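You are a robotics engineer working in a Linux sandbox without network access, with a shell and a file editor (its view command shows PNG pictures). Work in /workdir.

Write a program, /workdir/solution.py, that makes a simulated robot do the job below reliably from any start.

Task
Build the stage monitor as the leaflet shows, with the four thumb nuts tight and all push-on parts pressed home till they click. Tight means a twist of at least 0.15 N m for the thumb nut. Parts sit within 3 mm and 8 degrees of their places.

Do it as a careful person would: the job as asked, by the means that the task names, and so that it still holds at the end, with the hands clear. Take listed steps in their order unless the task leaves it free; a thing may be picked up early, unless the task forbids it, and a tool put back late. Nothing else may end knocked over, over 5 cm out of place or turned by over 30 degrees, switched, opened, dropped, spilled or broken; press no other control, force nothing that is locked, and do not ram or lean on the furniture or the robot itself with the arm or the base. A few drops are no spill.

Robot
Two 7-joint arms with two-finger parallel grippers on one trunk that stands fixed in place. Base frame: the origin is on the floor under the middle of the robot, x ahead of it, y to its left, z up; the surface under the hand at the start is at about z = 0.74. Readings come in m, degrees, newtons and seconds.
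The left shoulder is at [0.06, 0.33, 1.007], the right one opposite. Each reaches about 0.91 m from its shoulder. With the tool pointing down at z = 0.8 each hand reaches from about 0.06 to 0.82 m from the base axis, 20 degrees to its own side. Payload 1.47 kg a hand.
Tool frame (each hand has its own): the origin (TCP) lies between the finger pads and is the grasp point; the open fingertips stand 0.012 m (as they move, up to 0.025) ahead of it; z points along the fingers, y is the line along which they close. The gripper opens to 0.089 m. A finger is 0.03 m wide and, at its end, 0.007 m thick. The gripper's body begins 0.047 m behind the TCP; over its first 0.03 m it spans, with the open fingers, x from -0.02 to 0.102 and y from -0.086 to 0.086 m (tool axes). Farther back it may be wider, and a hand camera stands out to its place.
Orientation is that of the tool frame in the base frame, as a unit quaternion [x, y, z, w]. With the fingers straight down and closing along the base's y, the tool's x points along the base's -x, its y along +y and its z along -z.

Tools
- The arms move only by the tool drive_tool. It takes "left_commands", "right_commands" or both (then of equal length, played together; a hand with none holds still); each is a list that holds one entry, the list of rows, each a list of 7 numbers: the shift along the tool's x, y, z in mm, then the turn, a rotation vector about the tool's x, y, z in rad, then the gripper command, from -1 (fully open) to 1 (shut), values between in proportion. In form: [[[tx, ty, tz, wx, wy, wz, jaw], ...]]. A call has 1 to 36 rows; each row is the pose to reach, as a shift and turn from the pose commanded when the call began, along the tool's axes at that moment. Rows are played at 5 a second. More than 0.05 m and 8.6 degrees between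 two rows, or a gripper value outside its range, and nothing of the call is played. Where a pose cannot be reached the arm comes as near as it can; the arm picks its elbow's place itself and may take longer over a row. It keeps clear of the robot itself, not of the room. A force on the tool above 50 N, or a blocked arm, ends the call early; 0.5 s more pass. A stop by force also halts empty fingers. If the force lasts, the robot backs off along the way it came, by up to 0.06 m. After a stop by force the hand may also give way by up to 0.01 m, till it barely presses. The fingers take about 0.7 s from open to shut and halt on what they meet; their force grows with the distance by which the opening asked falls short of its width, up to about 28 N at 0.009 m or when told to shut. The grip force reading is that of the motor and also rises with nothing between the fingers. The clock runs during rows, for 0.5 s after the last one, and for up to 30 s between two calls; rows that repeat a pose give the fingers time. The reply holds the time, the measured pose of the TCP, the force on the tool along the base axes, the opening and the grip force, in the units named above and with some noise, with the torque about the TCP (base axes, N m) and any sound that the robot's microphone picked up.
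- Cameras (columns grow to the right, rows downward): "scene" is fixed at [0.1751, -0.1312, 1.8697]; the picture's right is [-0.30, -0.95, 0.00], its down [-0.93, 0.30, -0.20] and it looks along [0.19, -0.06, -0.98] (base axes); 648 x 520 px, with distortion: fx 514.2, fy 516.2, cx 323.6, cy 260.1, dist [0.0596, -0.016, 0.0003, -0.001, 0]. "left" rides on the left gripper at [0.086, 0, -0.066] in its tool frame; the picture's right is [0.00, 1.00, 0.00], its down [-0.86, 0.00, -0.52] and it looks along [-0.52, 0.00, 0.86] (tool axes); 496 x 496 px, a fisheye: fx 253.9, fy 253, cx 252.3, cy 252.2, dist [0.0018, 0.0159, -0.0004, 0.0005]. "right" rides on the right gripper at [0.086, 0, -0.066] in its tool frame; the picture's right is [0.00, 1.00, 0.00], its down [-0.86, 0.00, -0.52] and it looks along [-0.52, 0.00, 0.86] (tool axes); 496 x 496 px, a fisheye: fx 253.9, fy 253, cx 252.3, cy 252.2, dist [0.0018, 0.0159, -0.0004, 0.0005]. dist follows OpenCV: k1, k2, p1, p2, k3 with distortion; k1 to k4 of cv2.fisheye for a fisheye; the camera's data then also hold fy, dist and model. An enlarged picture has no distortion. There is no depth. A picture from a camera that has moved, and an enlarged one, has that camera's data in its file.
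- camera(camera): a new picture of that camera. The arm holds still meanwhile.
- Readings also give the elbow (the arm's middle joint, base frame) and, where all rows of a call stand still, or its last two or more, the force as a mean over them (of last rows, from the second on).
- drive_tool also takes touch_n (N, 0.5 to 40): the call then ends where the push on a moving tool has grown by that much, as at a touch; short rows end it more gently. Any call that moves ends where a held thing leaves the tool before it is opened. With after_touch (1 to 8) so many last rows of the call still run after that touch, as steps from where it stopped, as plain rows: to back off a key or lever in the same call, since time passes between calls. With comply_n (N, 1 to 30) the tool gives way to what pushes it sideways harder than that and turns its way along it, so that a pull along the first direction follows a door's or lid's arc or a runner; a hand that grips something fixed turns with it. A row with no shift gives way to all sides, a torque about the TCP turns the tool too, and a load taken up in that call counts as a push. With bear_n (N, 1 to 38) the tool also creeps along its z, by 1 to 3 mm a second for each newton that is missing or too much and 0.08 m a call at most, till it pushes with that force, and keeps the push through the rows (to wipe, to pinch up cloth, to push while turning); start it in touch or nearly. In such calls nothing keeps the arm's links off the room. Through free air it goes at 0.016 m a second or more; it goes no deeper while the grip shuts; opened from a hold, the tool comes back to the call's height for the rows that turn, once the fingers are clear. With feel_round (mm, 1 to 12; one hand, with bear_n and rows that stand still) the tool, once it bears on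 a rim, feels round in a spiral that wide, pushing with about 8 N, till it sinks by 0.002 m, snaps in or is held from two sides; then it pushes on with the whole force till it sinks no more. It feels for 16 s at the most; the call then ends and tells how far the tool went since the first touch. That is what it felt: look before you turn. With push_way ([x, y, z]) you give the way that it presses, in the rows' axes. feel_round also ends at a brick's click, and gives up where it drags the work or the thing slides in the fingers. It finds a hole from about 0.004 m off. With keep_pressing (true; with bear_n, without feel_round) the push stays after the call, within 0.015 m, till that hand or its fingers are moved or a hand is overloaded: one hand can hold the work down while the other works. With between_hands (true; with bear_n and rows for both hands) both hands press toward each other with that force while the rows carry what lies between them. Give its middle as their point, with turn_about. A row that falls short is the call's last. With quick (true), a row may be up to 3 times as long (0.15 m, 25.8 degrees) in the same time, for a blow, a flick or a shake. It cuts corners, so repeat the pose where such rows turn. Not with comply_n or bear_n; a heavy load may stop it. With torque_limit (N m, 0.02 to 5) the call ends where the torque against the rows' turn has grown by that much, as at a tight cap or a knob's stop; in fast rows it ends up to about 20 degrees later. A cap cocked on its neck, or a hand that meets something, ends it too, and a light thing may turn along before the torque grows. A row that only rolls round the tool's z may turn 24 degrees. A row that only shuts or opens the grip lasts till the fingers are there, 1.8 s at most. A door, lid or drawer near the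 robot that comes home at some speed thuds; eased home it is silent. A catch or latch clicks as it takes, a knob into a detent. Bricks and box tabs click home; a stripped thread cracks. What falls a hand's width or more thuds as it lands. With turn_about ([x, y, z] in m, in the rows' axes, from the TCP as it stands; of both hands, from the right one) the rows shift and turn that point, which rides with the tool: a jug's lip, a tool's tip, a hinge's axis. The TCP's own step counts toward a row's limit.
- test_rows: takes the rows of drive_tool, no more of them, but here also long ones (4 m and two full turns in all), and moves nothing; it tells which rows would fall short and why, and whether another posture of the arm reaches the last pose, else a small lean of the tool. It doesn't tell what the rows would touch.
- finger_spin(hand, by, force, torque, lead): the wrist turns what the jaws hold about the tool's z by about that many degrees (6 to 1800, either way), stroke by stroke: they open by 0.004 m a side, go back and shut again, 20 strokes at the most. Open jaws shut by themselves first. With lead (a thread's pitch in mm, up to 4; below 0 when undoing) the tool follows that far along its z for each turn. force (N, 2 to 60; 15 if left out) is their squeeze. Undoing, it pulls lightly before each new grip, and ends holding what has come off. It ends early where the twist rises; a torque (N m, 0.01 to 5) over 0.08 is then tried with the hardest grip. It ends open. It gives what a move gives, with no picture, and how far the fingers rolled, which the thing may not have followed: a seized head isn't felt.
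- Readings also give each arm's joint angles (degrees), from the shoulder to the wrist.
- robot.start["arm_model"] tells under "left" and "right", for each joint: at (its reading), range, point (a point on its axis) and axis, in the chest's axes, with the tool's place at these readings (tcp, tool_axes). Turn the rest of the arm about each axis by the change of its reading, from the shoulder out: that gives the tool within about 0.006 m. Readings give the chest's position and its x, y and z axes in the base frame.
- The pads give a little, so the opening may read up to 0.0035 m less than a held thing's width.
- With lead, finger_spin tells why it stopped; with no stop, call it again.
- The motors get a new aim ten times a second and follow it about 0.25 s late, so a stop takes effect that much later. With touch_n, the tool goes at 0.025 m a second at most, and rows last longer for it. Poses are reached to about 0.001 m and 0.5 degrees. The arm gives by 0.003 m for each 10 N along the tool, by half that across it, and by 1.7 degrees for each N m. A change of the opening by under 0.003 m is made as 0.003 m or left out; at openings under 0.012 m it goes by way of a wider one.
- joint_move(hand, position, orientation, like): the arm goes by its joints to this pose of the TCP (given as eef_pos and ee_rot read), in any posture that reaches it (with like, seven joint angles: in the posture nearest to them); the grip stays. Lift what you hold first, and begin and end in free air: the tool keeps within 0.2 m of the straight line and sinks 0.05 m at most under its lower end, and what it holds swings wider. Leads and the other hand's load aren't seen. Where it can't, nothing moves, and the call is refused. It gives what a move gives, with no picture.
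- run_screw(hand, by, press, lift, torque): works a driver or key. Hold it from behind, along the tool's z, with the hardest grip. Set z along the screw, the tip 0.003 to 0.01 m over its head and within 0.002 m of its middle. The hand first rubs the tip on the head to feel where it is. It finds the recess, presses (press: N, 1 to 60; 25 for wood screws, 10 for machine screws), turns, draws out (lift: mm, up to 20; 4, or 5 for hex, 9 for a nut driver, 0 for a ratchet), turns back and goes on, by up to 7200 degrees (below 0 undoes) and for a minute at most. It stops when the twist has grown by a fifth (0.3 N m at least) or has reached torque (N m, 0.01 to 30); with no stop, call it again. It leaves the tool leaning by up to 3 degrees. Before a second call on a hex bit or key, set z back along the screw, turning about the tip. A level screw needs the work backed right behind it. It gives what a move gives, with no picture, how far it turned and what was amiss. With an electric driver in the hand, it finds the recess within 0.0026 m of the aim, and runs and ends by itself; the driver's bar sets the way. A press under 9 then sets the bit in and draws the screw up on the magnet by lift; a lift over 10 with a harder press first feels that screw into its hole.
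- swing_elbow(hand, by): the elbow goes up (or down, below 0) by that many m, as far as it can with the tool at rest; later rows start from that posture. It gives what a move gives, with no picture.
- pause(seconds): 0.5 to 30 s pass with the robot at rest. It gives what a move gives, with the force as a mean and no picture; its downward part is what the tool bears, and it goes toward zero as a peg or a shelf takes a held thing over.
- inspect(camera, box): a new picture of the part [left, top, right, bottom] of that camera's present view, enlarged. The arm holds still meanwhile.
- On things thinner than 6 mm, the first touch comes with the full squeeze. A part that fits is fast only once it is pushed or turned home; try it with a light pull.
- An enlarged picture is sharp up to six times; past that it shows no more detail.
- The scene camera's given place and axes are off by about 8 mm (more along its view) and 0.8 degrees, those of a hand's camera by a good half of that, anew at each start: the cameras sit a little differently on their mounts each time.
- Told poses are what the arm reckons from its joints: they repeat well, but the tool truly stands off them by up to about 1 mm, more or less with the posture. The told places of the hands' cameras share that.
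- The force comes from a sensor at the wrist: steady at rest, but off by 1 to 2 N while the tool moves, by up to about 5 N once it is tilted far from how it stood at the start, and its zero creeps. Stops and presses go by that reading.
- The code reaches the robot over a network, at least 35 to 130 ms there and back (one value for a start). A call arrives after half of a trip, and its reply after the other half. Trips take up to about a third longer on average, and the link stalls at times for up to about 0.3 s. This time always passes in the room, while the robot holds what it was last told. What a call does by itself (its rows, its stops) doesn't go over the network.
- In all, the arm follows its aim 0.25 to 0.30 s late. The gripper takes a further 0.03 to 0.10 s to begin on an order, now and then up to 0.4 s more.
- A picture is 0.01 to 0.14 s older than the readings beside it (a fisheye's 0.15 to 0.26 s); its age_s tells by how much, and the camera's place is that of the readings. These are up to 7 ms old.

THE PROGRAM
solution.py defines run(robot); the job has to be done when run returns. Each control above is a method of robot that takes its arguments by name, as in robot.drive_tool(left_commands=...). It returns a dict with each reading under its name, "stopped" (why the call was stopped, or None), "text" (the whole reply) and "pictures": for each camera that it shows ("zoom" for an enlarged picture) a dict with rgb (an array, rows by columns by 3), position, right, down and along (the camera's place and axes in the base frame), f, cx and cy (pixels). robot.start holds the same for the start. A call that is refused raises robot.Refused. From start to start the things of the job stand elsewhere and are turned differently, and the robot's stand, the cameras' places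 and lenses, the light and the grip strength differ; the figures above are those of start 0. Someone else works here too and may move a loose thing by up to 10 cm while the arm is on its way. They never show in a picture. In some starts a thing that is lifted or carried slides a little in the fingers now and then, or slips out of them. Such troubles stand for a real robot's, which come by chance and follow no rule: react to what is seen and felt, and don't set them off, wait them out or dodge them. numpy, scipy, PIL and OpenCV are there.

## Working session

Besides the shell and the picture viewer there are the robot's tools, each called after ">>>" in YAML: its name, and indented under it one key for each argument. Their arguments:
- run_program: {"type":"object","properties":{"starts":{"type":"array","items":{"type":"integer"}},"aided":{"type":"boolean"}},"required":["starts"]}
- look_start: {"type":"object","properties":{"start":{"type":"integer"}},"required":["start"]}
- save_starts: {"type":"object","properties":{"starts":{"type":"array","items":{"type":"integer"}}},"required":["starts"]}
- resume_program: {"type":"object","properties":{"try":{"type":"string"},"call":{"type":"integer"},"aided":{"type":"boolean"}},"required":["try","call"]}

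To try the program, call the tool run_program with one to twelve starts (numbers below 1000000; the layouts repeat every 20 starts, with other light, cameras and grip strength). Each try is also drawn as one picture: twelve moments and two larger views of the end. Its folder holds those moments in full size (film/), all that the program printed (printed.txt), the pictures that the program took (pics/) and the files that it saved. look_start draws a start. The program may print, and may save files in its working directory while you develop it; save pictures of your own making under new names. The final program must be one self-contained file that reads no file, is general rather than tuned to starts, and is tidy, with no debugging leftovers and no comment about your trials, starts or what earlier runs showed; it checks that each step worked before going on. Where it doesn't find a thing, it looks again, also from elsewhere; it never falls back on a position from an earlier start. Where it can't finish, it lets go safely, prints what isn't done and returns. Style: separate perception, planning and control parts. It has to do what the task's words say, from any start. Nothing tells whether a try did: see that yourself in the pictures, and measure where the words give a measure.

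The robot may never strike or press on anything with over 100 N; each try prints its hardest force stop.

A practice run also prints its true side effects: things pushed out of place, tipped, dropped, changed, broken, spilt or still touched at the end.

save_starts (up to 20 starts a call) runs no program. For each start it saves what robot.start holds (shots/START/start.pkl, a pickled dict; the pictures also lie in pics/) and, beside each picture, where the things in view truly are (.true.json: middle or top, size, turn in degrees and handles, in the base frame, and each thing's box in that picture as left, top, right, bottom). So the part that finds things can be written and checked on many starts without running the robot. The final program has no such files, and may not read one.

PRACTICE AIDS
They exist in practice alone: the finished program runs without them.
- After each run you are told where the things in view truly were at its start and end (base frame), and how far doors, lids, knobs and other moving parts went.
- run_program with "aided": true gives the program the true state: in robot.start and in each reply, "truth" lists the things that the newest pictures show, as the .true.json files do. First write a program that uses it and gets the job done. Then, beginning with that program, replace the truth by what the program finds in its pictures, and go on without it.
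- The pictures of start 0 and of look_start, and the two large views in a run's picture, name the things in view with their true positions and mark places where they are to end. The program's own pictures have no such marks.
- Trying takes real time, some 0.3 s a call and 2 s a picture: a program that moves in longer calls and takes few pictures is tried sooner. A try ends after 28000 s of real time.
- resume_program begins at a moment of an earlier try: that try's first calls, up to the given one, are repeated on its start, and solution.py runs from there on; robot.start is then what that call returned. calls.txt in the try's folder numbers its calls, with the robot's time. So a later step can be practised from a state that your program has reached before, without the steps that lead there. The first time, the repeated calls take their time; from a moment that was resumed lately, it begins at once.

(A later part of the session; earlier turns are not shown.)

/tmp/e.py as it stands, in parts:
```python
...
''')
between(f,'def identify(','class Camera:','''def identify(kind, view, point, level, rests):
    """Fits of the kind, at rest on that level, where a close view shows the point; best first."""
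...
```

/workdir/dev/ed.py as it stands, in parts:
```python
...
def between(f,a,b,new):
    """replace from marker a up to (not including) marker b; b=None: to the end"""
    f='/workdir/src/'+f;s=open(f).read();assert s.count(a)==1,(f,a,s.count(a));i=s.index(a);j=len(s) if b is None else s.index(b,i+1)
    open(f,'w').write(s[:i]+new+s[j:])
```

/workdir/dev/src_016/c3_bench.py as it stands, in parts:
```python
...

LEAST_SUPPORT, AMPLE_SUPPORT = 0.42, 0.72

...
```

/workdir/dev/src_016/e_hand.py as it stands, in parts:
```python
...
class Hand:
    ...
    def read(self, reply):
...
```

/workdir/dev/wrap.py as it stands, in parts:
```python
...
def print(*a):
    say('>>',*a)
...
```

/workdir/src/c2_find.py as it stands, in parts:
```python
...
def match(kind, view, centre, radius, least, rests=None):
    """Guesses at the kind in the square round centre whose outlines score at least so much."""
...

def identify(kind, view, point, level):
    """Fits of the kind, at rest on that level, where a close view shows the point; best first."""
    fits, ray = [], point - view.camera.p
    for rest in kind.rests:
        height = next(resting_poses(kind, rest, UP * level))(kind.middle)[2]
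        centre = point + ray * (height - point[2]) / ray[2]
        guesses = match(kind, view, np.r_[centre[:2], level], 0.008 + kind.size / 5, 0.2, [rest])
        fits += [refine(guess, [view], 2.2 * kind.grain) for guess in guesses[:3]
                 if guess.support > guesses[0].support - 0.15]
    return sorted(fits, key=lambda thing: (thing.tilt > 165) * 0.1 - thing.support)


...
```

```bash
cd /workdir; cat src/e_hand.py src/f_scout.py src/g_job.py
```

```text
# ======================================================================================
# Control
# ======================================================================================

class Hand:
    """Moves one arm and its gripper, and keeps their latest readings."""

    def __init__(self, robot, side):
        self.robot, self.side = robot, side
        self.arm, self.camera = Arm(robot.start, side), Camera(robot, side)
        self.jaw, self.clicks, self.parked = -1.0, 0, False
        self.read(robot.start)

    def read(self, reply):
        self.pose = Pose(reply[f"{self.side}_eef_pos"],
                         Rotation.from_quat(reply[f"{self.side}_ee_rot"]).as_matrix())
        self.joints = np.array(reply[f"{self.side}_joint angles"])
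        self.force = np.array(reply[f"{self.side}_contact_force"])
        self.gap = reply[f"{self.side}_finger_gap"]
        self.clicks += sum(line.count("snap") for line in reply["text"].splitlines()
                           if line.startswith("heard"))
        return reply["stopped"]

    def order(self, control, **arguments):
        """Calls one of the robot's controls; tells why it stopped early, if it did."""
        try:
            return self.read(getattr(self.robot, control)(**arguments))
        except self.robot.Refused as refusal:
            raise Mishap(f"the {self.side} arm refused a move: {refusal}") from refusal

    def drive(self, poses, **options):
        """Goes through the poses, taken from where the tool is."""
        for first in range(0, len(poses), 36):
            steps = [self.pose.inverse() @ pose for pose in poses[first:first + 36]]
            rows = [[*(step.p / MM).tolist(), *Rotation.from_matrix(step.R).as_rotvec().tolist(),
                     self.jaw] for step in steps]
            stopped = self.order("drive_tool", **{f"{self.side}_commands": [rows]}, **options)
            if stopped:
                return stopped
        return None

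    def follow(self, poses):
        """Goes through the poses in free air and comes to rest."""
        stopped = self.drive([*poses, poses[-1]])
        if stopped:
            raise Mishap(f"the {self.side} hand {stopped}")

    def glide(self, goal, step=0.03):
        self.follow(line(self.pose, goal, step))

    def swing(self, goal, joints):
        stopped = self.order("joint_move", hand=self.side, position=goal.p.tolist(), like=joints.tolist(),
                             orientation=Rotation.from_matrix(goal.R).as_quat().tolist())
        if stopped:
            raise Mishap(f"the {self.side} hand {stopped}")

    def feel(self, goal, force, step=3 * MM):
        """Moves toward the goal till it is there or pushes with the force; tells if it touched."""
        return bool(self.drive([*line(self.pose, goal, step), goal], touch_n=force))

    def feel_round(self, force, radius):
        """Bears down and circles till the load drops into its hole."""
        self.drive([self.pose] * 3, bear_n=force, feel_round=radius / MM, push_way=(-UP @ self.pose.R).tolist())

    def set_gap(self, gap):
        self.jaw = float(np.clip(1 - 2 * gap / FULL_GAP, -1, 1))
        self.drive([self.pose] * 2)

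    def holds(self, kind):
        return self.jaw == 1 and abs(self.gap - kind.width + MM) < 3.5 * MM

    def screw(self, angle, torque, pitch):
        """Turns what is between the fingers clockwise; tells whether the torque was reached."""
        stopped = self.order("finger_spin", hand=self.side, by=angle, force=15, torque=torque, lead=pitch)
        self.jaw = 1 - 2 * self.gap / FULL_GAP
        return "torque asked" in (stopped or "")

    def look(self):
        self.order("pause", seconds=0.5)
        return self.camera.glance(self.pose, self.gap)


class Crew:
    """Both hands; moves them about the bench, one at a time."""

    def __init__(self, robot, bench):
        self.bench = bench
        self.hands = {side: Hand(robot, side) for side in TRAYS}
        self.planner = Planner({side: hand.arm for side, hand in self.hands.items()}, bench)

    def call(self, side):
        """The hand of that side, with the other one out of its way."""
        for hand in self.hands.values():
            if hand.side != side:
                self.park(hand)
        self.hands[side].parked = False
        return self.hands[side]

    def park(self, hand):
        if not hand.parked:
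            self.swing(hand, *self.planner.parking(hand.side))
            hand.parked = True

    def carry(self, hand, goal, joints, load=()):
        """Goes to the goal over whatever is in the way; load holds points of what the hand holds."""
        shape = np.vstack([hand_shape(round(hand.gap, 3)), np.reshape(load, (-1, 3))])
        hand.follow(self.planner.route(hand.side, hand.pose, hand.joints, goal, joints, shape))

    def rise(self, hand):
        if hand.pose(hand_shape(round(hand.gap, 3)))[:, 2].min() < SWING_HEIGHT - 0.01:
            self.carry(hand, self.planner.gate(hand.side, hand.pose, round(hand.gap, 3))[0], hand.joints)

    def swing(self, hand, goal, joints):
        self.rise(hand)
        hand.swing(goal, joints)

    def look_at(self, side, target, heading, height):
        """The hand's camera after a look down on the target, or None if the arm cannot get there."""
        vantage = self.planner.vantage(side, target, heading, height)
        if vantage is None:
            return None
        hand = self.call(side)
        self.swing(hand, *vantage)
        hand.look()
        return hand.camera


# ======================================================================================
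# The job
# ======================================================================================

class Scout:
    """Sends the hands' cameras round the table to find what is on it."""

    OVERVIEWS = [("right", 0.5, -0.25, 180), ("right", 0.45, -0.2, -90), ("left", 0.5, 0.1, 180),
                 ("right", 0.45, -0.5, 180)]
    CALIBRATION_VIEWS = [(180, 1.05, 0.0), (-90, 0.98, -0.07), (0, 1.05, 0.05), (90, 0.98, 0.07),
                         (-135, 1.0, -0.05)]
    # From a tray's middle: ahead, away from the cabinet, the tool's heading and its height.
    SURVEY_VIEWS = [(0, 0.03, 180, 1.05), (0, 0, 0, 1.0), (-0.1, 0.15, 180, 1.0), (0.1, 0.15, 180, 1.0),
                    (0.14, -0.1, 180, 1.0), (-0.14, -0.1, 90, 1.0), (0, 0, -90, 0.95)]

    def __init__(self, crew):
        self.crew, self.bench = crew, crew.bench

    def get_bearings(self):
        self.find_cabinet()
        for side, spread in (("right", 10 * MM), ("left", 2 * MM)):
            self.calibrate(side, spread)
            self.survey(side, self.SURVEY_VIEWS[0], [kind for kind in SEARCH_ORDER if kind.side == side])
        self.find(SEARCH_ORDER)

    def find_cabinet(self):
        for side, x, y, heading in self.OVERVIEWS:
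            centre = np.array([x, y, CABINET_TOP])
            camera = self.crew.look_at(side, centre, heading, 1.1)
            guesses = match(CABINET, camera.wide, centre, 0.22, 0.35) if camera else []
            if guesses:
                self.bench.cabinet = guesses[0].pose
                return
        raise Mishap("the cabinet is not to be seen")

    def calibrate(self, side, spread):
        """Learns how the camera sits on its mount, and where the cabinet is, from several sides."""
        bench, hand, wides, views = self.bench, self.crew.call(side), [], []
        hand.set_gap(0)
        hand.camera.mount = np.zeros(6)
        for heading, height, along in self.CALIBRATION_VIEWS:
            if camera := self.crew.look_at(side, bench.cabinet((0, along, 0)), heading, height):
                if not wides:
                    camera.gains = camera.wide.gains = colour_gains(camera.wide, bench.cabinet)
                wides.append(camera.wide)
                views += [camera.zoom(bench.cabinet((0, y, 0)), 0.11) for y in (-0.075, 0.075)]
        hand.camera.mount, bench.cabinet, support = calibrate(views, bench.cabinet, spread)
        if np.median(support) < 0.4:
            raise Mishap(f"the {side} camera does not show the cabinet clearly")
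        bench.clutter = bench.clutter or find_leaflet(wides, bench.cabinet)

    def survey(self, side, place, kinds):
        """Takes one look at the table on that side of the cabinet."""
        bench, outward = self.bench, 1 if side == "left" else -1
        ahead, away, heading, height = place
        tray = bench.trays.get(TRAYS[side])
        middle = tray.pose.p if tray else bench.cabinet.p + (0, 0.3 * outward, 0)
        centre = np.array([middle[0] + ahead, middle[1] + away * outward, TRAY_FLOOR])
        camera = self.crew.look_at(side, centre, heading, height)
        if camera:
            if tray is None:
                bench.find_tray(camera, TRAYS[side], middle)
            self.search(camera, kinds, centre)

    def search(self, camera, kinds, centre):
        self.bench.check(camera)
        for kind in kinds:
            self.bench.search(camera, kind, centre)

    def find(self, kinds, near=None):
        """Looks round till no part of these kinds is missing: first near a point, then everywhere."""
        bench = self.bench

        def missing():
            return [kind for kind in kinds if bench.missing(kind)]

        if near is not None and missing():
            self.look_round(near, missing())
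        for place in self.SURVEY_VIEWS[1:] + self.SURVEY_VIEWS[:1]:
            for side in TRAYS:
                if any(kind.side == side for kind in missing()):
                    self.survey(side, place, missing())

    def look_round(self, point, kinds):
        side = self.crew.planner.sides(point)[0][0]
        level = self.bench.level(point)
        if camera := self.crew.look_at(side, np.r_[point[:2], level], 180, level + 0.26):
            self.search(camera, kinds, np.r_[point[:2], TRAY_FLOOR])
            for kind in kinds:
                self.bench.search(camera, kind, self.bench.cabinet.p)


@dataclass
class Load:
    """A part in a hand: its pose in the tool's frame, and the move that it is on."""
    hand: Hand
    held: Pose
    move: Move

    @property
    def kind(self):
        return self.move.thing.kind

    @property
    def thing(self):
        return Thing(self.kind, self.hand.pose @ self.held)

    @property
    def shape(self):
        return self.held(skin(self.kind.solid, 0.008))


class Builder:
    """Takes the parts to their seats and fastens them."""

    TRIES = 7
    NUT_TORQUE, NUT_PITCH = 0.22, 0.8

    def __init__(self, robot):
        self.bench = Bench()
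        self.crew = Crew(robot, self.bench)
        self.scout, self.planner = Scout(self.crew), self.crew.planner
        self.load, self.last_seen = None, None

    def build(self):
        self.scout.get_bearings()
        for kind in LEAFLET_ORDER:
            for place in kind.seats:
                self.fit(kind, place)

    def fit(self, kind, place):
        for attempt in range(self.TRIES):
            self.planner.daring = 0.5 * attempt
            try:
                self.scout.find([kind], self.last_seen)
                self.fetch(kind, place)
                hand = self.insert(place)
                self.fasten(hand, kind, place)
                self.bench.built.append((kind, place))
                return
            except Mishap as mishap:
                print(f"{kind.name}: {mishap}")
                self.recover()
        raise Mishap(f"the {kind.name} could not be fitted")

    def fetch(self, kind, place):
        """Takes up a part of the kind in a grip that can bring it to its seat."""
        things, seat = self.bench.of_kind(kind), self.bench.seat(place)
        if not things:
            raise Mishap("it is nowhere to be seen")
        move = None
        for thing in things:
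            if kind is not BAR or thing.tilt < 45:
                move = self.planner.to_seat(thing, seat, bound=move.cost if move else 8 + 3 * self.planner.daring) or move
        if move:
            return self.pick(move)
        for thing in things:
            if kind is BAR:
                relay = self.planner.relay(thing, seat)
                if relay:
                    self.pick(relay[0])
                    return self.hand_over(relay[1])
            elif move := self.planner.detour(thing, seat):
                self.pick(move)
                self.set_down(move.aim, move.put.joints)
                return self.fetch(kind, place)
        self.bench.loose = [thing for thing in self.bench.loose if thing not in things]
        raise Mishap("no hand can get a grip on it")

    def sight(self, hand, thing, views):
        """The thing as a new look shows it, together with earlier views."""
        hand.look()
        views.append(hand.camera.close_up(thing))
        now = refine(thing, views, 4 * MM)
        if now.support < max(0.55 * thing.support, 0.3):
            raise Mishap("it is no longer where it was")
        return Thing(thing.kind, now.pose, thing.support)

    def pick(self, move):
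        hand, thing, kind = self.crew.call(move.side), move.thing, move.thing.kind
        hold = thing.pose(np.array(kind.hold) * MM)
        self.last_seen = thing.middle

        def grip_pose(now):
            twist = now.pose.R @ thing.pose.R.T
            spin = turn_z(np.degrees(np.arctan2(twist[1, 0] - twist[0, 1], twist[0, 0] + twist[1, 1])))
            return Pose(now.pose(np.array(kind.hold) * MM), spin) @ move.pick.tool.shifted(-hold)

        self.crew.rise(hand)
        hand.set_gap(move.grip.gap)
        self.crew.swing(hand, *self.planner.gate(move.side, move.pick.tool, move.grip.gap))
        views = []
        try:
            now = self.sight(hand, thing, views)
            clear = thing.pose(kind.corners)[:, 2].max() - hold[2] + kind.depth + 0.012
            self.crew.carry(hand, grip_pose(now).shifted(UP * clear), move.pick.joints)
            now = self.sight(hand, now, views)
        finally:
            self.bench.loose.remove(thing)
        tool = grip_pose(now)
        if hand.feel(tool, 5):
            if hand.pose.p[2] > tool.p[2] + 3.5 * MM:
                raise Mishap("the fingers met something on the way down")
            hand.glide(hand.pose.shifted(UP * MM))
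        self.grip(hand, now, move)

    def grip(self, hand, thing, move):
        hand.set_gap(0)
        held = hand.pose.inverse() @ thing.pose
        if not hand.holds(thing.kind):
            hand.set_gap(move.grip.gap)
            raise Mishap("the fingers did not close on it")
        planned = move.pick.tool.inverse() @ move.thing.pose
        hold = np.array(thing.kind.hold) * MM
        self.load = Load(hand, held.shifted((0, (planned(hold) - held(hold))[1], 0)), move)

    def carry(self, goal, joints):
        """Takes the load to that pose."""
        load = self.load
        self.crew.carry(load.hand, goal @ load.held.inverse(), joints, load.shape)
        self.check_load()

    def check_load(self):
        if not self.load.hand.holds(self.load.kind):
            raise Mishap("it slipped out of the fingers")

    def sight_load(self, view, spread):
        """Takes anew how the load sits in the fingers."""
        load = self.load
        pivot = load.hand.pose @ Pose((0, 0, fingertip(load.kind.width) - load.kind.depth))
        now = adjust(load.thing, [view], pivot, spread, 3 * MM)
        load.held = load.hand.pose.inverse() @ now.pose
        return now.support

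    def let_go(self):
        load, self.load = self.load, None
        self.last_seen = load.thing.middle
        load.hand.set_gap(load.move.grip.gap)

    def set_down(self, pose, joints):
        """Lays the load down at that pose, and finds it there."""
        load = self.load
        self.carry(pose.shifted(UP * 0.012), joints)
        load.hand.feel(load.hand.pose.shifted(-UP * 0.016), 4)
        self.let_go()
        self.scout.find([load.kind], self.last_seen)

    def hand_over(self, move):
        """Holds up the bar that is in one hand, and takes it with the other."""
        giver = self.load
        self.carry(giver.move.aim, giver.move.put.joints)
        giver.hand.look()
        self.sight_load(giver.hand.camera.close_up(giver.thing), (3, 1, 1, 10, 3, 1))
        giver.hand.glide(giver.move.aim @ giver.held.inverse())
        hand, thing = self.crew.hands[move.side], giver.thing
        hand.parked = False
        hand.set_gap(move.grip.gap)
        standoff = move.pick.tool @ Pose((0, 0, -0.09))
        hand.swing(standoff, move.pick.joints)
        views = []
        for back in (0.03, 0):
            hand.look()
            views.append(hand.camera.close_up(thing))
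            thing = adjust(thing, views, hand.pose.inverse().inverse(), (3, 3, 3, 4, 2, 2), 4 * MM)
            if hand.feel(thing.pose @ move.grip.tool @ Pose((0, 0, -back)), 5, 5 * MM):
                hand.glide(standoff)
                raise Mishap("the hands met")
        self.grip(hand, thing, move)
        giver.hand.set_gap(giver.move.grip.gap)
        giver.hand.glide(giver.hand.pose @ Pose((0, 0, -0.07)))
        self.crew.park(giver.hand)

    def insert(self, place):
        """Lets the load down into its seat and lets go; gives the hand."""
        load, bench = self.load, self.bench
        hand, kind, move = load.hand, load.kind, load.move
        aim = bench.cabinet.inverse() @ move.aim
        for attempt in range(5):
            self.carry((bench.cabinet @ aim).shifted(UP * (kind.entry + 0.006)), move.put.joints)
            wide = hand.look()
            view = hand.camera.close_up(load.thing)
            bench.sight_cabinet([wide], bench.seat(place).p)
            self.sight_load(view, (3, 1, 0.7, 1.5, 4, 3))
            tool = bench.cabinet @ aim @ load.held.inverse()
            hand.glide(tool.shifted(UP * (kind.entry + 0.003)))
            hand.feel(tool.shifted(UP * (move.put.lift - 1.5 * MM)), 4, 2 * MM)
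            self.check_load()
            if hand.pose.p[2] - tool.p[2] > kind.engaged and (attempt or kind is not GASKET):
                hand.feel_round(8, 3 * MM)
                say('   round short', (hand.pose.p - tool.p) / MM)
                self.check_load()
            if hand.pose.p[2] - tool.p[2] < kind.engaged:
                say('   IN', kind.name, attempt, round((hand.pose.p - tool.p)[2] / MM, 1))
                self.let_go()
                return hand
            hand.glide(tool.shifted(UP * (kind.entry + 0.006)))
        raise Mishap("it does not go into its seat")

    def fasten(self, hand, kind, place):
        thing = Thing(kind, self.bench.seat(place))
        if kind is NUT:
            self.tighten(hand, thing)
        elif kind.press_gap is not None:
            self.press_home(hand, thing)
        self.inspect(hand, thing)

    def tighten(self, hand, nut):
        upright = gripping(NUT, facing(hand.pose.heading), NUT.hold)
        upright = upright.shifted(self.last_seen - NUT.middle)
        error = hand.pose.inverse() @ upright
        if np.linalg.norm(error.p) > 0.8 * MM or angle_between(error.axis, UP) > 1.5:
            hand.glide(upright, 0.01)
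        if not any(hand.screw(1800, self.NUT_TORQUE, self.NUT_PITCH) for _ in range(4)):
            raise Mishap("it turns without getting tight")

    def press_home(self, hand, thing):
        kind, stance = thing.kind, self.planner.pressing(hand.side, thing)
        if stance is None:
            raise Mishap("the fingers cannot get onto it")
        hand.glide(hand.pose.shifted(UP * 0.03))
        if abs(hand.joints - stance.joints).max() > 60:
            self.crew.swing(hand, *self.planner.gate(hand.side, stance.tool, kind.press_gap))
        hand.set_gap(kind.press_gap)
        self.crew.carry(hand, stance.tool.shifted(UP * 0.016), stance.joints)
        hand.feel(stance.tool.shifted(-UP * 0.004), 4, 2 * MM)
        for force in (20, 32, 40):
            hand.feel(stance.tool.shifted(-UP * 0.018), force, MM)
            if hand.clicks or not kind.clicks:
                break
        hand.glide(stance.tool.shifted(UP * 0.005))
        hand.feel(stance.tool.shifted(-UP * 0.004), 4, MM)
        clicks, hand.clicks = hand.clicks, 0
        say('press', kind.name, 'clicks', clicks, 'high', round((hand.pose.p[2] - stance.tool.p[2]) / MM, 1))

    def inspect(self, hand, thing):
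        self.crew.rise(hand)
        hand.look()
        refine(thing, [hand.camera.close_up(thing)], 3 * MM)

    def recover(self):
        if self.load and self.load.hand.holds(self.load.kind):
            self.set_down(self.load.move.thing.pose, self.load.move.pick.joints)
        elif self.load:
            self.let_go()

    def stand_clear(self):
        for hand in self.crew.hands.values():
            self.crew.rise(hand)


def run(robot):
    builder = Builder(robot)
    try:
        builder.build()
    except Mishap as mishap:
        print(f"Stopped: {mishap}")
    builder.stand_clear()
```

```bash
cd /workdir; cat dev/ed.py; head -12 /tmp/e.py; python - <<'EOF'
import re
s=open('/tmp/e.py').read()
i=s.index("between(f,'def identify(','class Camera:','''")
body=s[i+len("between(f,'def identify(','class Camera:','''"):]
body=body[:body.rindex("''')")]
old=open('dev/src_016/c3_bench.py').read()
cam=old[:old.index('LEAST_SUPPORT, AMPLE')]
c2=open('src/c2_find.py').read()
c2=c2[:c2.index('def identify(')]+body
open('src/c2_find.py','w').write(c2)
c3=open('src/c3_bench.py').read()
open('src/c3_bench.py','w').write(cam+c3)
EOF
cat dev/probe.py; cat dev/rv.py; cat dev/build.sh; cat dev/t_board.py
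```

```text
def sub(f,a,b):
    f='/workdir/src/'+f;s=open(f).read();assert s.count(a)==1,(f,a,s.count(a));open(f,'w').write(s.replace(a,b))
def between(f,a,b,new):
    """replace from marker a up to (not including) marker b; b=None: to the end"""
    f='/workdir/src/'+f;s=open(f).read();assert s.count(a)==1,(f,a,s.count(a));i=s.index(a);j=len(s) if b is None else s.index(b,i+1)
    open(f,'w').write(s[:i]+new+s[j:])
import sys;sys.path.insert(0,'/workdir/dev')
from ed import *
sub('a_geometry.py','from dataclasses import dataclass','from dataclasses import dataclass, replace')
f='b_things.py'
sub(f,'''    slack: float = 1.0  # above 1 for a gleam, whose edges shift with the light
''','''    slack: float = 1.0  # above 1 for a gleam, whose edges shift with the light
    side: int = 0  # 1 if it shows only from above its top, -1 if only from below that

    def shows_to(self, eye):
        return self.side * (eye[2] - self.pieces[0][:, 2].max()) >= 0
''')
between(f,'''    rests: list = ((0, 0),)''','''    def looks(self, pose):''','''    rests: list = ((0, 0),)  # how it is laid out: (tilt about x, mm that a rack lifts it)


# ---------------------------------------------------------------- dev probes
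import base64 as _b64
def _f(v,n=1): return '['+' '.join('%.*f'%(n,x) for x in v)+']'
def _pp(P): return (P.p.copy(),P.R.copy())
def _wrap(owner,name,after=None,before=None):
    f=owner[name] if isinstance(owner,dict) else getattr(owner,name)
    def g(*a,**k):
        if before: before(*a,**k)
        t=_tm.process_time();r=f(*a,**k);g.dt=_tm.process_time()-t
        if after: after(r,*a,**k)
        return r
    if isinstance(owner,dict): owner[name]=g
    else: setattr(owner,name,g)
def _viewinit(r,v,picture,tool,gap,mount,gains):
    v.n=Logged.me.n;note('view',tool=_pp(tool),gap=gap,mount=np.array(mount),gains=np.array(gains))
_wrap(View,'__init__',_viewinit)
def _adj(r,thing,views,pivot,spread,reach):
    import sys
    who=sys._getframe(2).f_code.co_name
    if who=='refine': who=sys._getframe(3).f_code.co_name
    note('adjust',who=who,kind=thing.kind.name,views=[v.n for v in views],a=_pp(thing.pose),b=_pp(r.pose),pivot=_pp(pivot),spread=spread,reach=reach,support=r.support)
    if who in('<listcomp>','<genexpr>','identify','check','search_racks'): return
    x=pivot.inverse()@r.pose@thing.pose.inverse()@pivot
    say(who,thing.kind.name,[v.n for v in views],'s%.2f'%r.support,_f(x.p*1e3),_f(Rotation.from_matrix(x.R).as_rotvec(degrees=True)),'at',_f(r.middle*1e3),'t%.0f'%r.tilt)
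_wrap(globals(),'adjust',_adj)
_wrap(globals(),'calibrate',lambda r,*a:say('calib',_f(r[0][:3]*1e3),_f(np.degrees(r[0][3:]),2),_f(r[1].p*1e3),'%.2f'%r[1].heading,_f(r[2],2)))
_wrap(globals(),'find_leaflet',lambda r,*a:say('board',[_f(p.min(0),3)+_f(p.max(0),3) for p in r]))
_wrap(Scout,'search',lambda r,s,c,kinds,centre:say('search',_f(centre,2),'missing',[k.name for k in SEARCH_ORDER if s.bench.missing(k)],'weak',['%s %.2f %s'%(t.kind.name,t.support,_f(t.middle*1e3,0)) for t in s.bench.loose if t.support<.65]))
def _desc(m):
    return '%s %s t%.0f c%.1f(g%.1f p%.1f u%.1f) gap%.0f h%.0f/%.0f t%.0f/%.0f lift%.1f'%(m.side[0],_f(m.thing.middle*1e3,0),m.thing.tilt,m.cost,m.grip.cost,m.pick.cost,m.put.cost,m.grip.gap*1e3,m.pick.tool.heading,m.put.tool.heading,angle_between(m.pick.tool.axis,-UP),angle_between(m.put.tool.axis,-UP),m.put.lift*1e3)
_wrap(Builder,'pick',before=lambda s,m:say('PICK',_desc(m)))
def _state(s):
    b=s.bench
    return dict(cab=_pp(b.cabinet),things=[(t.kind.name,*_pp(t.pose),t.support) for t in [*b.trays.values(),*b.loose]],clutter=b.clutter,built=[(k.name,p) for k,p in b.built],
      hands={n:(h.camera.mount,h.camera.gains,h.jaw,h.parked) for n,h in s.crew.hands.items()})
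def _fit(s,kind,place): say('====',kind.name,place,'call',Logged.me.n);note('state',**_state(s));Logged.me.save(False)
_wrap(Builder,'fit',before=_fit)
def _feel(r,h,goal,force,step=0): say('   feel',force,'short %.1f'%((h.pose.p[2]-goal.p[2])*1e3),'side',_f((h.pose.p-goal.p)[:2]*1e3),'T' if r else '')
_wrap(Hand,'feel',_feel)
RESUME=None
def _restore(scout):
    st=_pk.loads(_b64.b64decode(RESUME));b=scout.bench;K={k.name:k for k in [*LEAFLET_ORDER,*TRAYS.values()]}
    b.cabinet=Pose(*st['cab']);b.clutter=st['clutter'];b.built=[(K[n],p) for n,p in st['built']]
    for n,p,R,s in st['things']:
        t=Thing(K[n],Pose(p,R),s)
        if 'tray' in n: b.trays[t.kind]=t
        else: b.loose.append(t)
    for n,(m,g,j,p) in st['hands'].items():
        h=scout.crew.hands[n];h.camera.mount,h.camera.gains,h.jaw,h.parked=m,g,j,p
    f=Builder.fit
    Builder.fit=lambda s,k,p:None if (k,p) in s.bench.built else f(s,k,p)
_gb=Scout.get_bearings
Scout.get_bearings=lambda s:_restore(s) if RESUME else _gb(s)
from data import *
from sol import *
import sol
from mont import mont
KINDS={k.name:k for k in [*LEAFLET_ORDER,*TRAYS.values(),CABINET]}
class RV(Run):
    def __init__(s,d):
        super().__init__(d if '/' in d else '/workdir/runs/'+d);s.vn={n:k for n,t,k in s.notes if t=='view'};s.adj=[(n,k) for n,t,k in s.notes if t=='adjust']
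    def view(s,n,mount=None,gains=None):
        k=s.vn[n];return View(s.pic(n),Pose(*k['tool']),k['gap'],k['mount'] if mount is None else mount,k['gains'] if gains is None else gains)
    def state(s,n):
        st=[k for m,t,k in s.notes if t=='state' and m<=n][-1];return st
    def bench(s,n):
        st=s.state(n);b=Bench();b.cabinet=Pose(*st['cab']);b.clutter=st['clutter'];b.built=[(KINDS[n],p) for n,p in st['built']]
        for n,p,R,su in st['things']:
            t=Thing(KINDS[n],Pose(p,R),su)
            if 'tray' in n: b.trays[t.kind]=t
            else: b.loose.append(t)
        return b
    def planner(s,b): return Planner({h:Arm(s.log[0][2],h) for h in('left','right')},b)
def ov(v,things,up=1):
    im=np.uint8(np.clip(v.rgb*v.gains,0,255))[...,::-1];im=cv2.resize(im,None,fx=up,fy=up)
    for t,c in things:
        for p in t.kind.looks(t.pose):
            P,_=outline(p.pieces,t.pose.local(v.camera.p),1.2e-3,p.behind)
            for u in (v.project(t.pose(P))+.5)*up-.5: cv2.circle(im,tuple(np.int32(np.clip(u,-9e3,9e3)*8)),6,c,-1,shift=3)
    return im
def showadj(r,n,who=None,up=1):
    out=[]
    for m,k in r.adj:
        if m==n and (who is None or who==k['who']):
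            K=KINDS[k['kind']];out.append(ov(r.view(k['views'][-1]),[(Thing(K,Pose(*k['a'])),(0,0,255)),(Thing(K,Pose(*k['b'])),(0,255,0))],up))
    return out
def grid(ims,cols,path='/tmp/a.png',size=None):
    if size: ims=[cv2.resize(i,(size,size),interpolation=cv2.INTER_AREA) for i in ims]
    ims=list(ims)+[ims[0]*0]*(-len(ims)%cols);cv2.imwrite(path,np.vstack([np.hstack(ims[i:i+cols]) for i in range(0,len(ims),cols)]))
#!/bin/bash
# usage: build.sh [extra files...]  -> solution.py with dev logging
cd /workdir; cat src/*.py "$@" dev/wrap.py > solution.py; cat src/*.py > dev/sol.py; python3 -c "import ast;ast.parse(open('solution.py').read())"
from fake import *
from rv import grid,RV
ims=[]
def one(V,cab):
    P=find_leaflet(V,cab);c=cab.at_height(TABLE).p+(.25,0,0)
    rgb,sh=plan_view(V[0],c,.4,.004);im=np.uint8(np.clip(rgb,0,255))[...,::-1].copy()
    for p in P: cv2.polylines(im,[np.int32((p[:,:2]-c[:2])/.004+100)],True,(0,255,0))
    ims.append(im)
for k in range(20):
    r=survey(k);m,p,R,g=cal[k]['right'];cab=Pose(p,R)
    one([View(r.pic(n),.0889,m*0,g) for n in r.tagged('calib','right')[:5]],cab)
for d in('015_start3','015_start5'):
    r=RV(d);one([r.view(n,gains=r.state(100)['hands']['right'][1]) for n in(8,13,18,23,28)],r.bench(100).cabinet)
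grid(ims,6)
```

```bash
cd /workdir; sed -i 's/max(kind.rests + kind.tumbles)\[0\]/max(*kind.rests, *kind.tumbles)[0]/' src/c2_find.py; cat src/*.py > dev/sol.py; cd dev; cat data.py fake.py wrap.py; sed -i 's/for p in P: cv2.polylines(im,\[np.int32((p\[:,:2\]-c\[:2\])\/.004+100)\],True,(0,255,0))/for p in (P.pieces[:1] if P else []): cv2.polylines(im,[cv2.convexHull(np.int32((p[:,:2]-c[:2])\/.004+100))],True,(0,255,0))/' t_board.py; time python t_board.py
```

```text
import pickle,glob,os,numpy as np,cv2
np.set_printoptions(suppress=True,precision=2,linewidth=170)
class Run:
    def __init__(s,d):
        s.d=d;s.log,s.notes=pickle.load(open(d+'/log.pkl','rb'))
        fs=sorted((f for f in glob.glob(d+'/pics/*.png') if not os.path.basename(f).startswith('000')),key=lambda f:int(os.path.basename(f).split('_')[0]))
        s.files=dict(zip([n for n,l in enumerate(s.log) if l[0] in('camera','inspect')],fs))
    def pic(s,n):
        (c,p),=s.log[n][2]['pictures'].items();p=dict(p)
        p['rgb']=cv2.imread(s.files[n])[...,::-1].copy();return p
    def tagged(s,tag,side=None): return [n for n,t,k in s.notes if t==tag and (side is None or k.get('side')==side)]
    def truth(s,n=None):
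        g=lambda r:(lambda t:t['things'] if isinstance(t,dict) else t)(r.get('truth') or [])
        if n is not None: return g(s.log[n][2])
        o={}
        for k,a,r in s.log:
            for t in g(r): o[t['name'],tuple(t['centre'])]=t
        return list(o.values())
def survey(k): return Run(glob.glob('/workdir/runs/01[12]_start%d'%k)[0])
from data import *
from draw import *
from mont import mont
cal=pickle.load(open('/workdir/dev/cal.pkl','rb'))
class FakeEye:
    def __init__(s,k,side,j):
        r=survey(k);s.m,p,R,s.g=cal[k][side];n=r.tagged('survey',side)[j];cnt=9 if side=='right' else 4
        s.V=[View(r.pic(i),.0889,s.m,s.g) for i in range(n,n+cnt+1)];s.cab=Pose(p,R);s.wide=s.V[0];s.pic=r.pic(n+1);s.run=r;s.n=0
    def zoom(s,P,half):
        s.n+=1
        q=s.wide.camera.local(P);f=min(248/(half/q[2]*np.linalg.norm(q)/q[2]),1100)
        pic=dict(s.pic,f=f,cx=248-f*q[0]/q[2],cy=248-f*q[1]/q[2]);pic.pop('fy',0)
        u,v=np.meshgrid(np.arange(496),np.arange(496));d=np.dstack([(u-pic['cx'])/f,(v-pic['cy'])/f,u*0+1.])
        out=np.zeros((496,496,3),np.uint8)
        for V in s.V[1:]+s.V[:1]:
            if V is s.V[0]:
                ok=out.max(-1)==0
                if ok.any(): out[ok]=cv2.remap(V.rgb,np.float32(V.pixels(d)),None,cv2.INTER_LINEAR)[ok]
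            else:
                a=V.focal[0]/f;M=np.array([[a,0,V.centre[0]-a*pic['cx']],[0,a,V.centre[1]-a*pic['cy']]])
                x=M[0,0]*np.arange(496)+M[0,2];y=M[1,1]*np.arange(496)+M[1,2];ok=((y>1)&(y<494))[:,None]&((x>1)&(x<494))
                if ok.any(): out[ok]=cv2.warpAffine(V.rgb,M,(496,496),flags=cv2.INTER_LINEAR|cv2.WARP_INVERSE_MAP)[ok]
        pic['rgb']=out;return View(pic,.0889,s.m,s.g)
NAMES={'woofer gasket':GASKET,'yellow-cone woofer':WOOFER,'dome tweeter':TWEETER,'port tube':TUBE,'thumb nut':NUT,'tweeter horn':HORN,'guard bar':BAR,'rubber bumper':BUMPER,'level knob':KNOB,'red fuse':FUSE}


# ---------------------------------------------------------------- dev logging
import pickle as _pk, time as _tm, traceback as _tb
class Logged:
    def __init__(s,r):
        s._r=r;s.start=r.start;s.Refused=r.Refused;s.n=0;s.t=r.start['t'];s.log=[('start',{},s.strip(r.start))];s.f=open('log.txt','w');s.w0=_tm.time();s.notes=[]
        Logged.me=s
    def strip(s,r):
        o={k:v for k,v in r.items() if k!='pictures'}
        o['pictures']={c:{k:v for k,v in p.items() if k!='rgb'} for c,p in r.get('pictures',{}).items()}
        return o
    def say(s,*a): s.f.write('# '+' '.join(map(str,a))+'\n');s.f.flush()
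    def note(s,tag,**kw): s.notes.append((s.n,tag,kw))
    def save(s,end=True):
        _pk.dump((s.log,s.notes),open('log.pkl','wb'));end and s.say('wall %.0f sim %.0f calls %d'%(_tm.time()-s.w0,s.t,s.n))
    def __getattr__(s,k):
        def f(**kw):
            try: r=getattr(s._r,k)(**kw)
            except s.Refused as e:
                s.say('REFUSED',k,str(e)[:300]);raise
            s.n+=1;s.t=r.get('t',s.t);s.log.append((k,kw,s.strip(r)))
            if k not in('camera','inspect'):
                h=kw.get('hand') or ('left' if 'left_commands' in kw else 'right')
                ex=[l[:200] for l in r['text'].split('\n') if not l.startswith(('left_','right_','chest','t:','stops so far','stopped in row','truth')) and 'joints allow' not in l]
                st=r['stopped'];st='' if not st else 'TOUCH' if 'changed' in st else st[:110]
                R=Rotation.from_quat(r[h+'_ee_rot']).as_matrix() if h+'_ee_rot' in r else None
                if R is not None: s.f.write('%d %.0f %s %s p %s h%.0f t%.0f F %s gap %.1f %s %s %s\n'%(s.n,s.t,h[0],k[:5],np.round(np.array(r[h+'_eef_pos'])*1e3,1).tolist(),bearing(R[:,0]),angle_between(R[:,2],-UP),np.round(r[h+'_contact_force']).astype(int).tolist(),r[h+'_finger_gap']*1e3,{a:b for a,b in kw.items() if a not in('hand','position','orientation','like','left_commands','right_commands')} or '',st,ex or ''));s.f.flush()
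            return r
        return f
def say(*a): Logged.me.say(*a)
def note(tag,**kw): Logged.me.note(tag,**kw)
_inner=run
_print=print
def print(*a):
    say('>>',*a)
def run(robot):
    robot=Logged(robot)
    try: _inner(robot)
    except Exception:
        say(_tb.format_exc());_print(_tb.format_exc())
    finally: robot.save()
real	0m7.112s
user	0m6.569s
sys	0m0.354s
```

View /tmp/a.png

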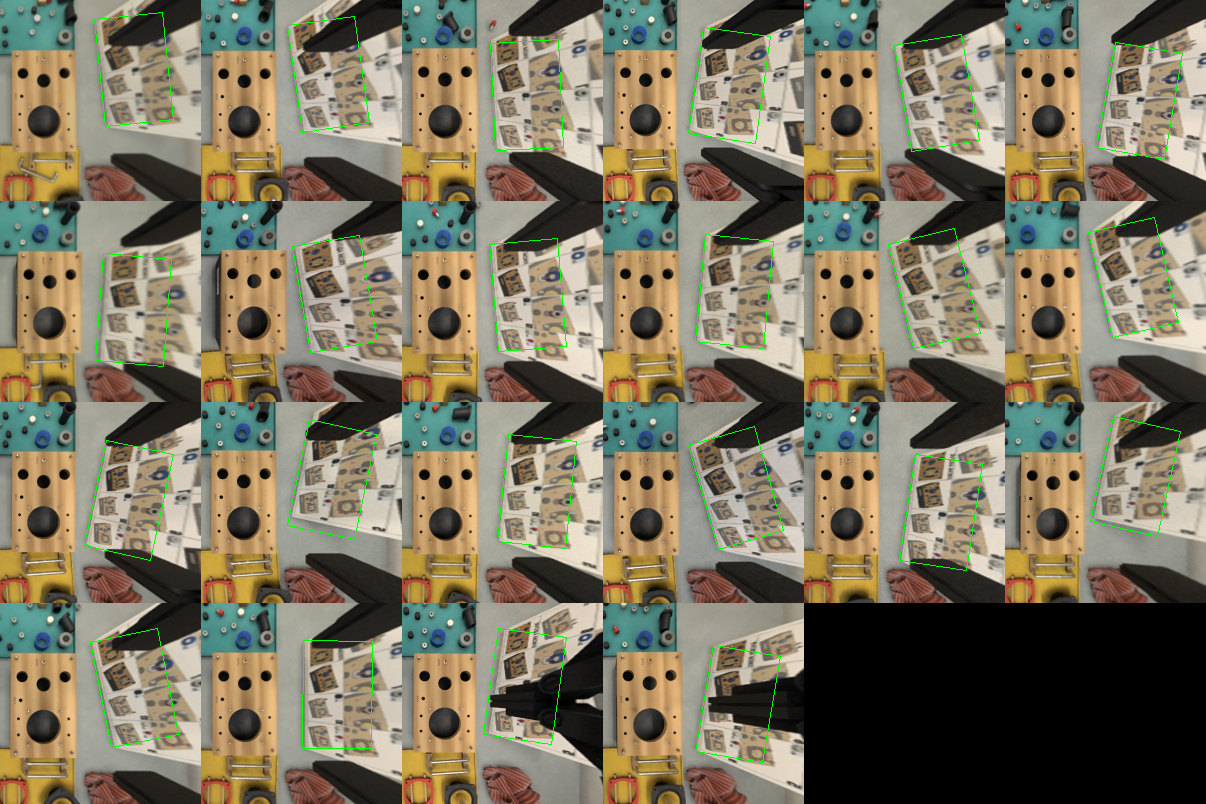

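```bash
cd /workdir/runs; grep -h "^# sight_load" 01[56]_*/log.txt | sed 's/\[[0-9]*\] //' | awk '{print}' | sort | cut -c1-95 | awk '{k=$3" "$4; print}' | python3 -c "
import sys,re,numpy as np,collections
np.set_printoptions(precision=1,suppress=True,linewidth=150)
D=collections.defaultdict(list)
for l in sys.stdin:
    m=re.match(r'# sight_load (.*) s([\d.]+) \[(.*?)\] \[(.*?)\]',l)
    if m: D[m[1]].append([float(m[2])]+[float(x) for x in (m[3]+' '+m[4]).split()])
for k,v in D.items():
    v=np.array(v);print(k,len(v),'support',np.percentile(v[:,0],[0,10,50]).round(2).tolist(),'mean',v[:,1:].mean(0),'sd',v[:,1:].std(0),'max',abs(v[:,1:]).max(0))
"; grep -h "^# press" 01[56]_*/log.txt | sort | awk '{k="";for(i=3;i<=NF-4;i++)k=k" "$i; a[k]=a[k]" "$(NF-2)"/"$NF} END{for(k in a)print k, a[k]}'; grep -h "^# inspect" 016_*/log.txt | sed 's/\[[0-9]*\] //' | awk '{k="";for(i=3;$i!~/^s[01]\./;i++)k=k" "$i; a[k]=a[k]" "$i} END{for(k in a)print k, a[k]}'
```

```text
bumper 4 support [0.97, 0.98, 1.0] mean [ 0.2  0.   0.  -0.  -0.2  0. ] sd [0.2 0.1 0.  0.  0.1 0. ] max [0.4 0.2 0.  0.1 0.3 0. ]
fuse 1 support [0.94, 0.94, 0.94] mean [-0.4  0.   0.   0.  -0.4 -0.3] sd [0. 0. 0. 0. 0. 0.] max [0.4 0.  0.  0.  0.4 0.3]
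gasket 18 support [0.52, 0.59, 0.74] mean [ 0.1  0.1  0.   0.   0.1 -0.1] sd [0.4 0.2 0.1 0.3 0.5 0.4] max [1.4 0.4 0.2 0.7 1.3 1. ]
guard bar 22 support [0.51, 0.62, 0.82] mean [ 0.1  0.1 -0.  -0.3 -0.1 -0.1] sd [0.6 0.3 0.  1.1 0.6 0.2] max [1.4 0.7 0.1 5.4 1.3 0.7]
horn 8 support [0.95, 0.96, 0.98] mean [-0.2 -0.  -0.  -0.1  0.3 -0. ] sd [0.5 0.2 0.1 0.2 0.5 0. ] max [1.2 0.2 0.1 0.3 1.  0.1]
level knob 1 support [0.56, 0.56, 0.56] mean [-0.3  0.   0.   0.   0.5  0. ] sd [0. 0. 0. 0. 0. 0.] max [0.3 0.  0.  0.  0.5 0. ]
port tube 25 support [0.5, 0.68, 0.76] mean [-0.7  0.1  0.   0.   0.1  0.1] sd [0.6 0.2 0.1 0.2 1.2 0.3] max [1.5 0.4 0.2 0.4 2.9 0.8]
thumb nut 46 support [0.55, 0.92, 0.96] mean [-0.1  0.  -0.  -0.   0.2 -0. ] sd [0.5 0.1 0.1 0.  0.4 0.1] max [2.3 0.3 0.2 0.1 1.  0.3]
tweeter 9 support [0.14, 0.55, 0.71] mean [ 0.2  0.   0.  -0.1  0.   0. ] sd [0.3 0.1 0.  0.1 0.2 0.1] max [0.6 0.2 0.1 0.3 0.4 0.1]
woofer 11 support [0.75, 0.76, 0.89] mean [ 0.   0.1  0.4  0.  -0.1 -0. ] sd [0.3 0.3 0.1 0.2 0.4 0.1] max [0.8 0.5 0.5 0.4 0.9 0.2]
 horn  1/-0.1 1/-0.4 1/0.0 1/0.2 1/0.3 1/0.3 1/0.7 1/1.0
 fuse  1/0.5
 port tube  0/-0.0 0/-0.3 0/-0.3 0/-0.5 0/0.1 0/0.1 0/0.2 0/0.2 0/0.4 0/0.6 0/0.6 0/0.7 0/0.7 0/0.7 0/0.7 0/0.7 0/0.8 0/1.0 0/1.0 0/1.0 0/1.1 1/-0.2 1/-0.7 1/-1.0
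 guard bar  1/-0.0 1/-0.2 1/0.1 1/0.2 1/0.3 1/0.5 1/0.5 1/0.6 1/0.6 1/0.7 1/1.0 1/1.1
 tweeter  0/-0.5 0/-0.8 0/-0.9 0/-0.9 0/-1.3 0/-1.3 0/-1.4 0/-1.5 0/8.3
 level knob  1/1.0
 bumper  0/-5.4 1/3.0 1/3.2 1/3.2
 horn  s0.87 s0.84 s0.89 s0.90 s0.95 s0.92 s0.95 s0.88
 thumb nut  s0.93 s0.66 s0.28 s0.39 s0.92 s0.97 s0.95 s0.91 s0.92 s0.97 s0.36 s0.92 s0.97 s0.92 s0.93 s0.89 s0.97 s0.95 s0.93 s0.94 s0.95 s0.94 s0.90 s0.95 s0.92 s0.97 s0.92 s0.99 s0.22 s0.95 s0.92 s0.94 s0.95 s0.97 s0.95 s0.95 s0.32
 woofer  s0.96 s0.87 s0.89 s0.92 s0.92 s0.84 s0.89 s0.30 s0.92 s0.92
 fuse  s0.72
 guard bar  s0.82 s0.81 s0.93 s0.95 s0.80 s0.94 s0.87 s0.82 s0.75 s0.75 s0.89 s0.84
 port tube  s0.70 s0.70 s0.71 s0.71 s0.72 s0.72 s0.72 s0.30 s0.71 s0.71 s0.71 s0.70 s0.70 s0.69 s0.71 s0.71 s0.29 s0.72 s0.71 s0.70
 tweeter  s1.00 s1.00 s1.00 s1.00 s1.00 s1.00 s1.00 s1.00
 level knob  s0.98
 gasket  s0.77 s0.82 s0.89 s0.86 s0.82 s0.86 s0.78 s0.92 s0.79 s0.85
 bumper  s1.00 s1.00 s0.16 s0.00
```

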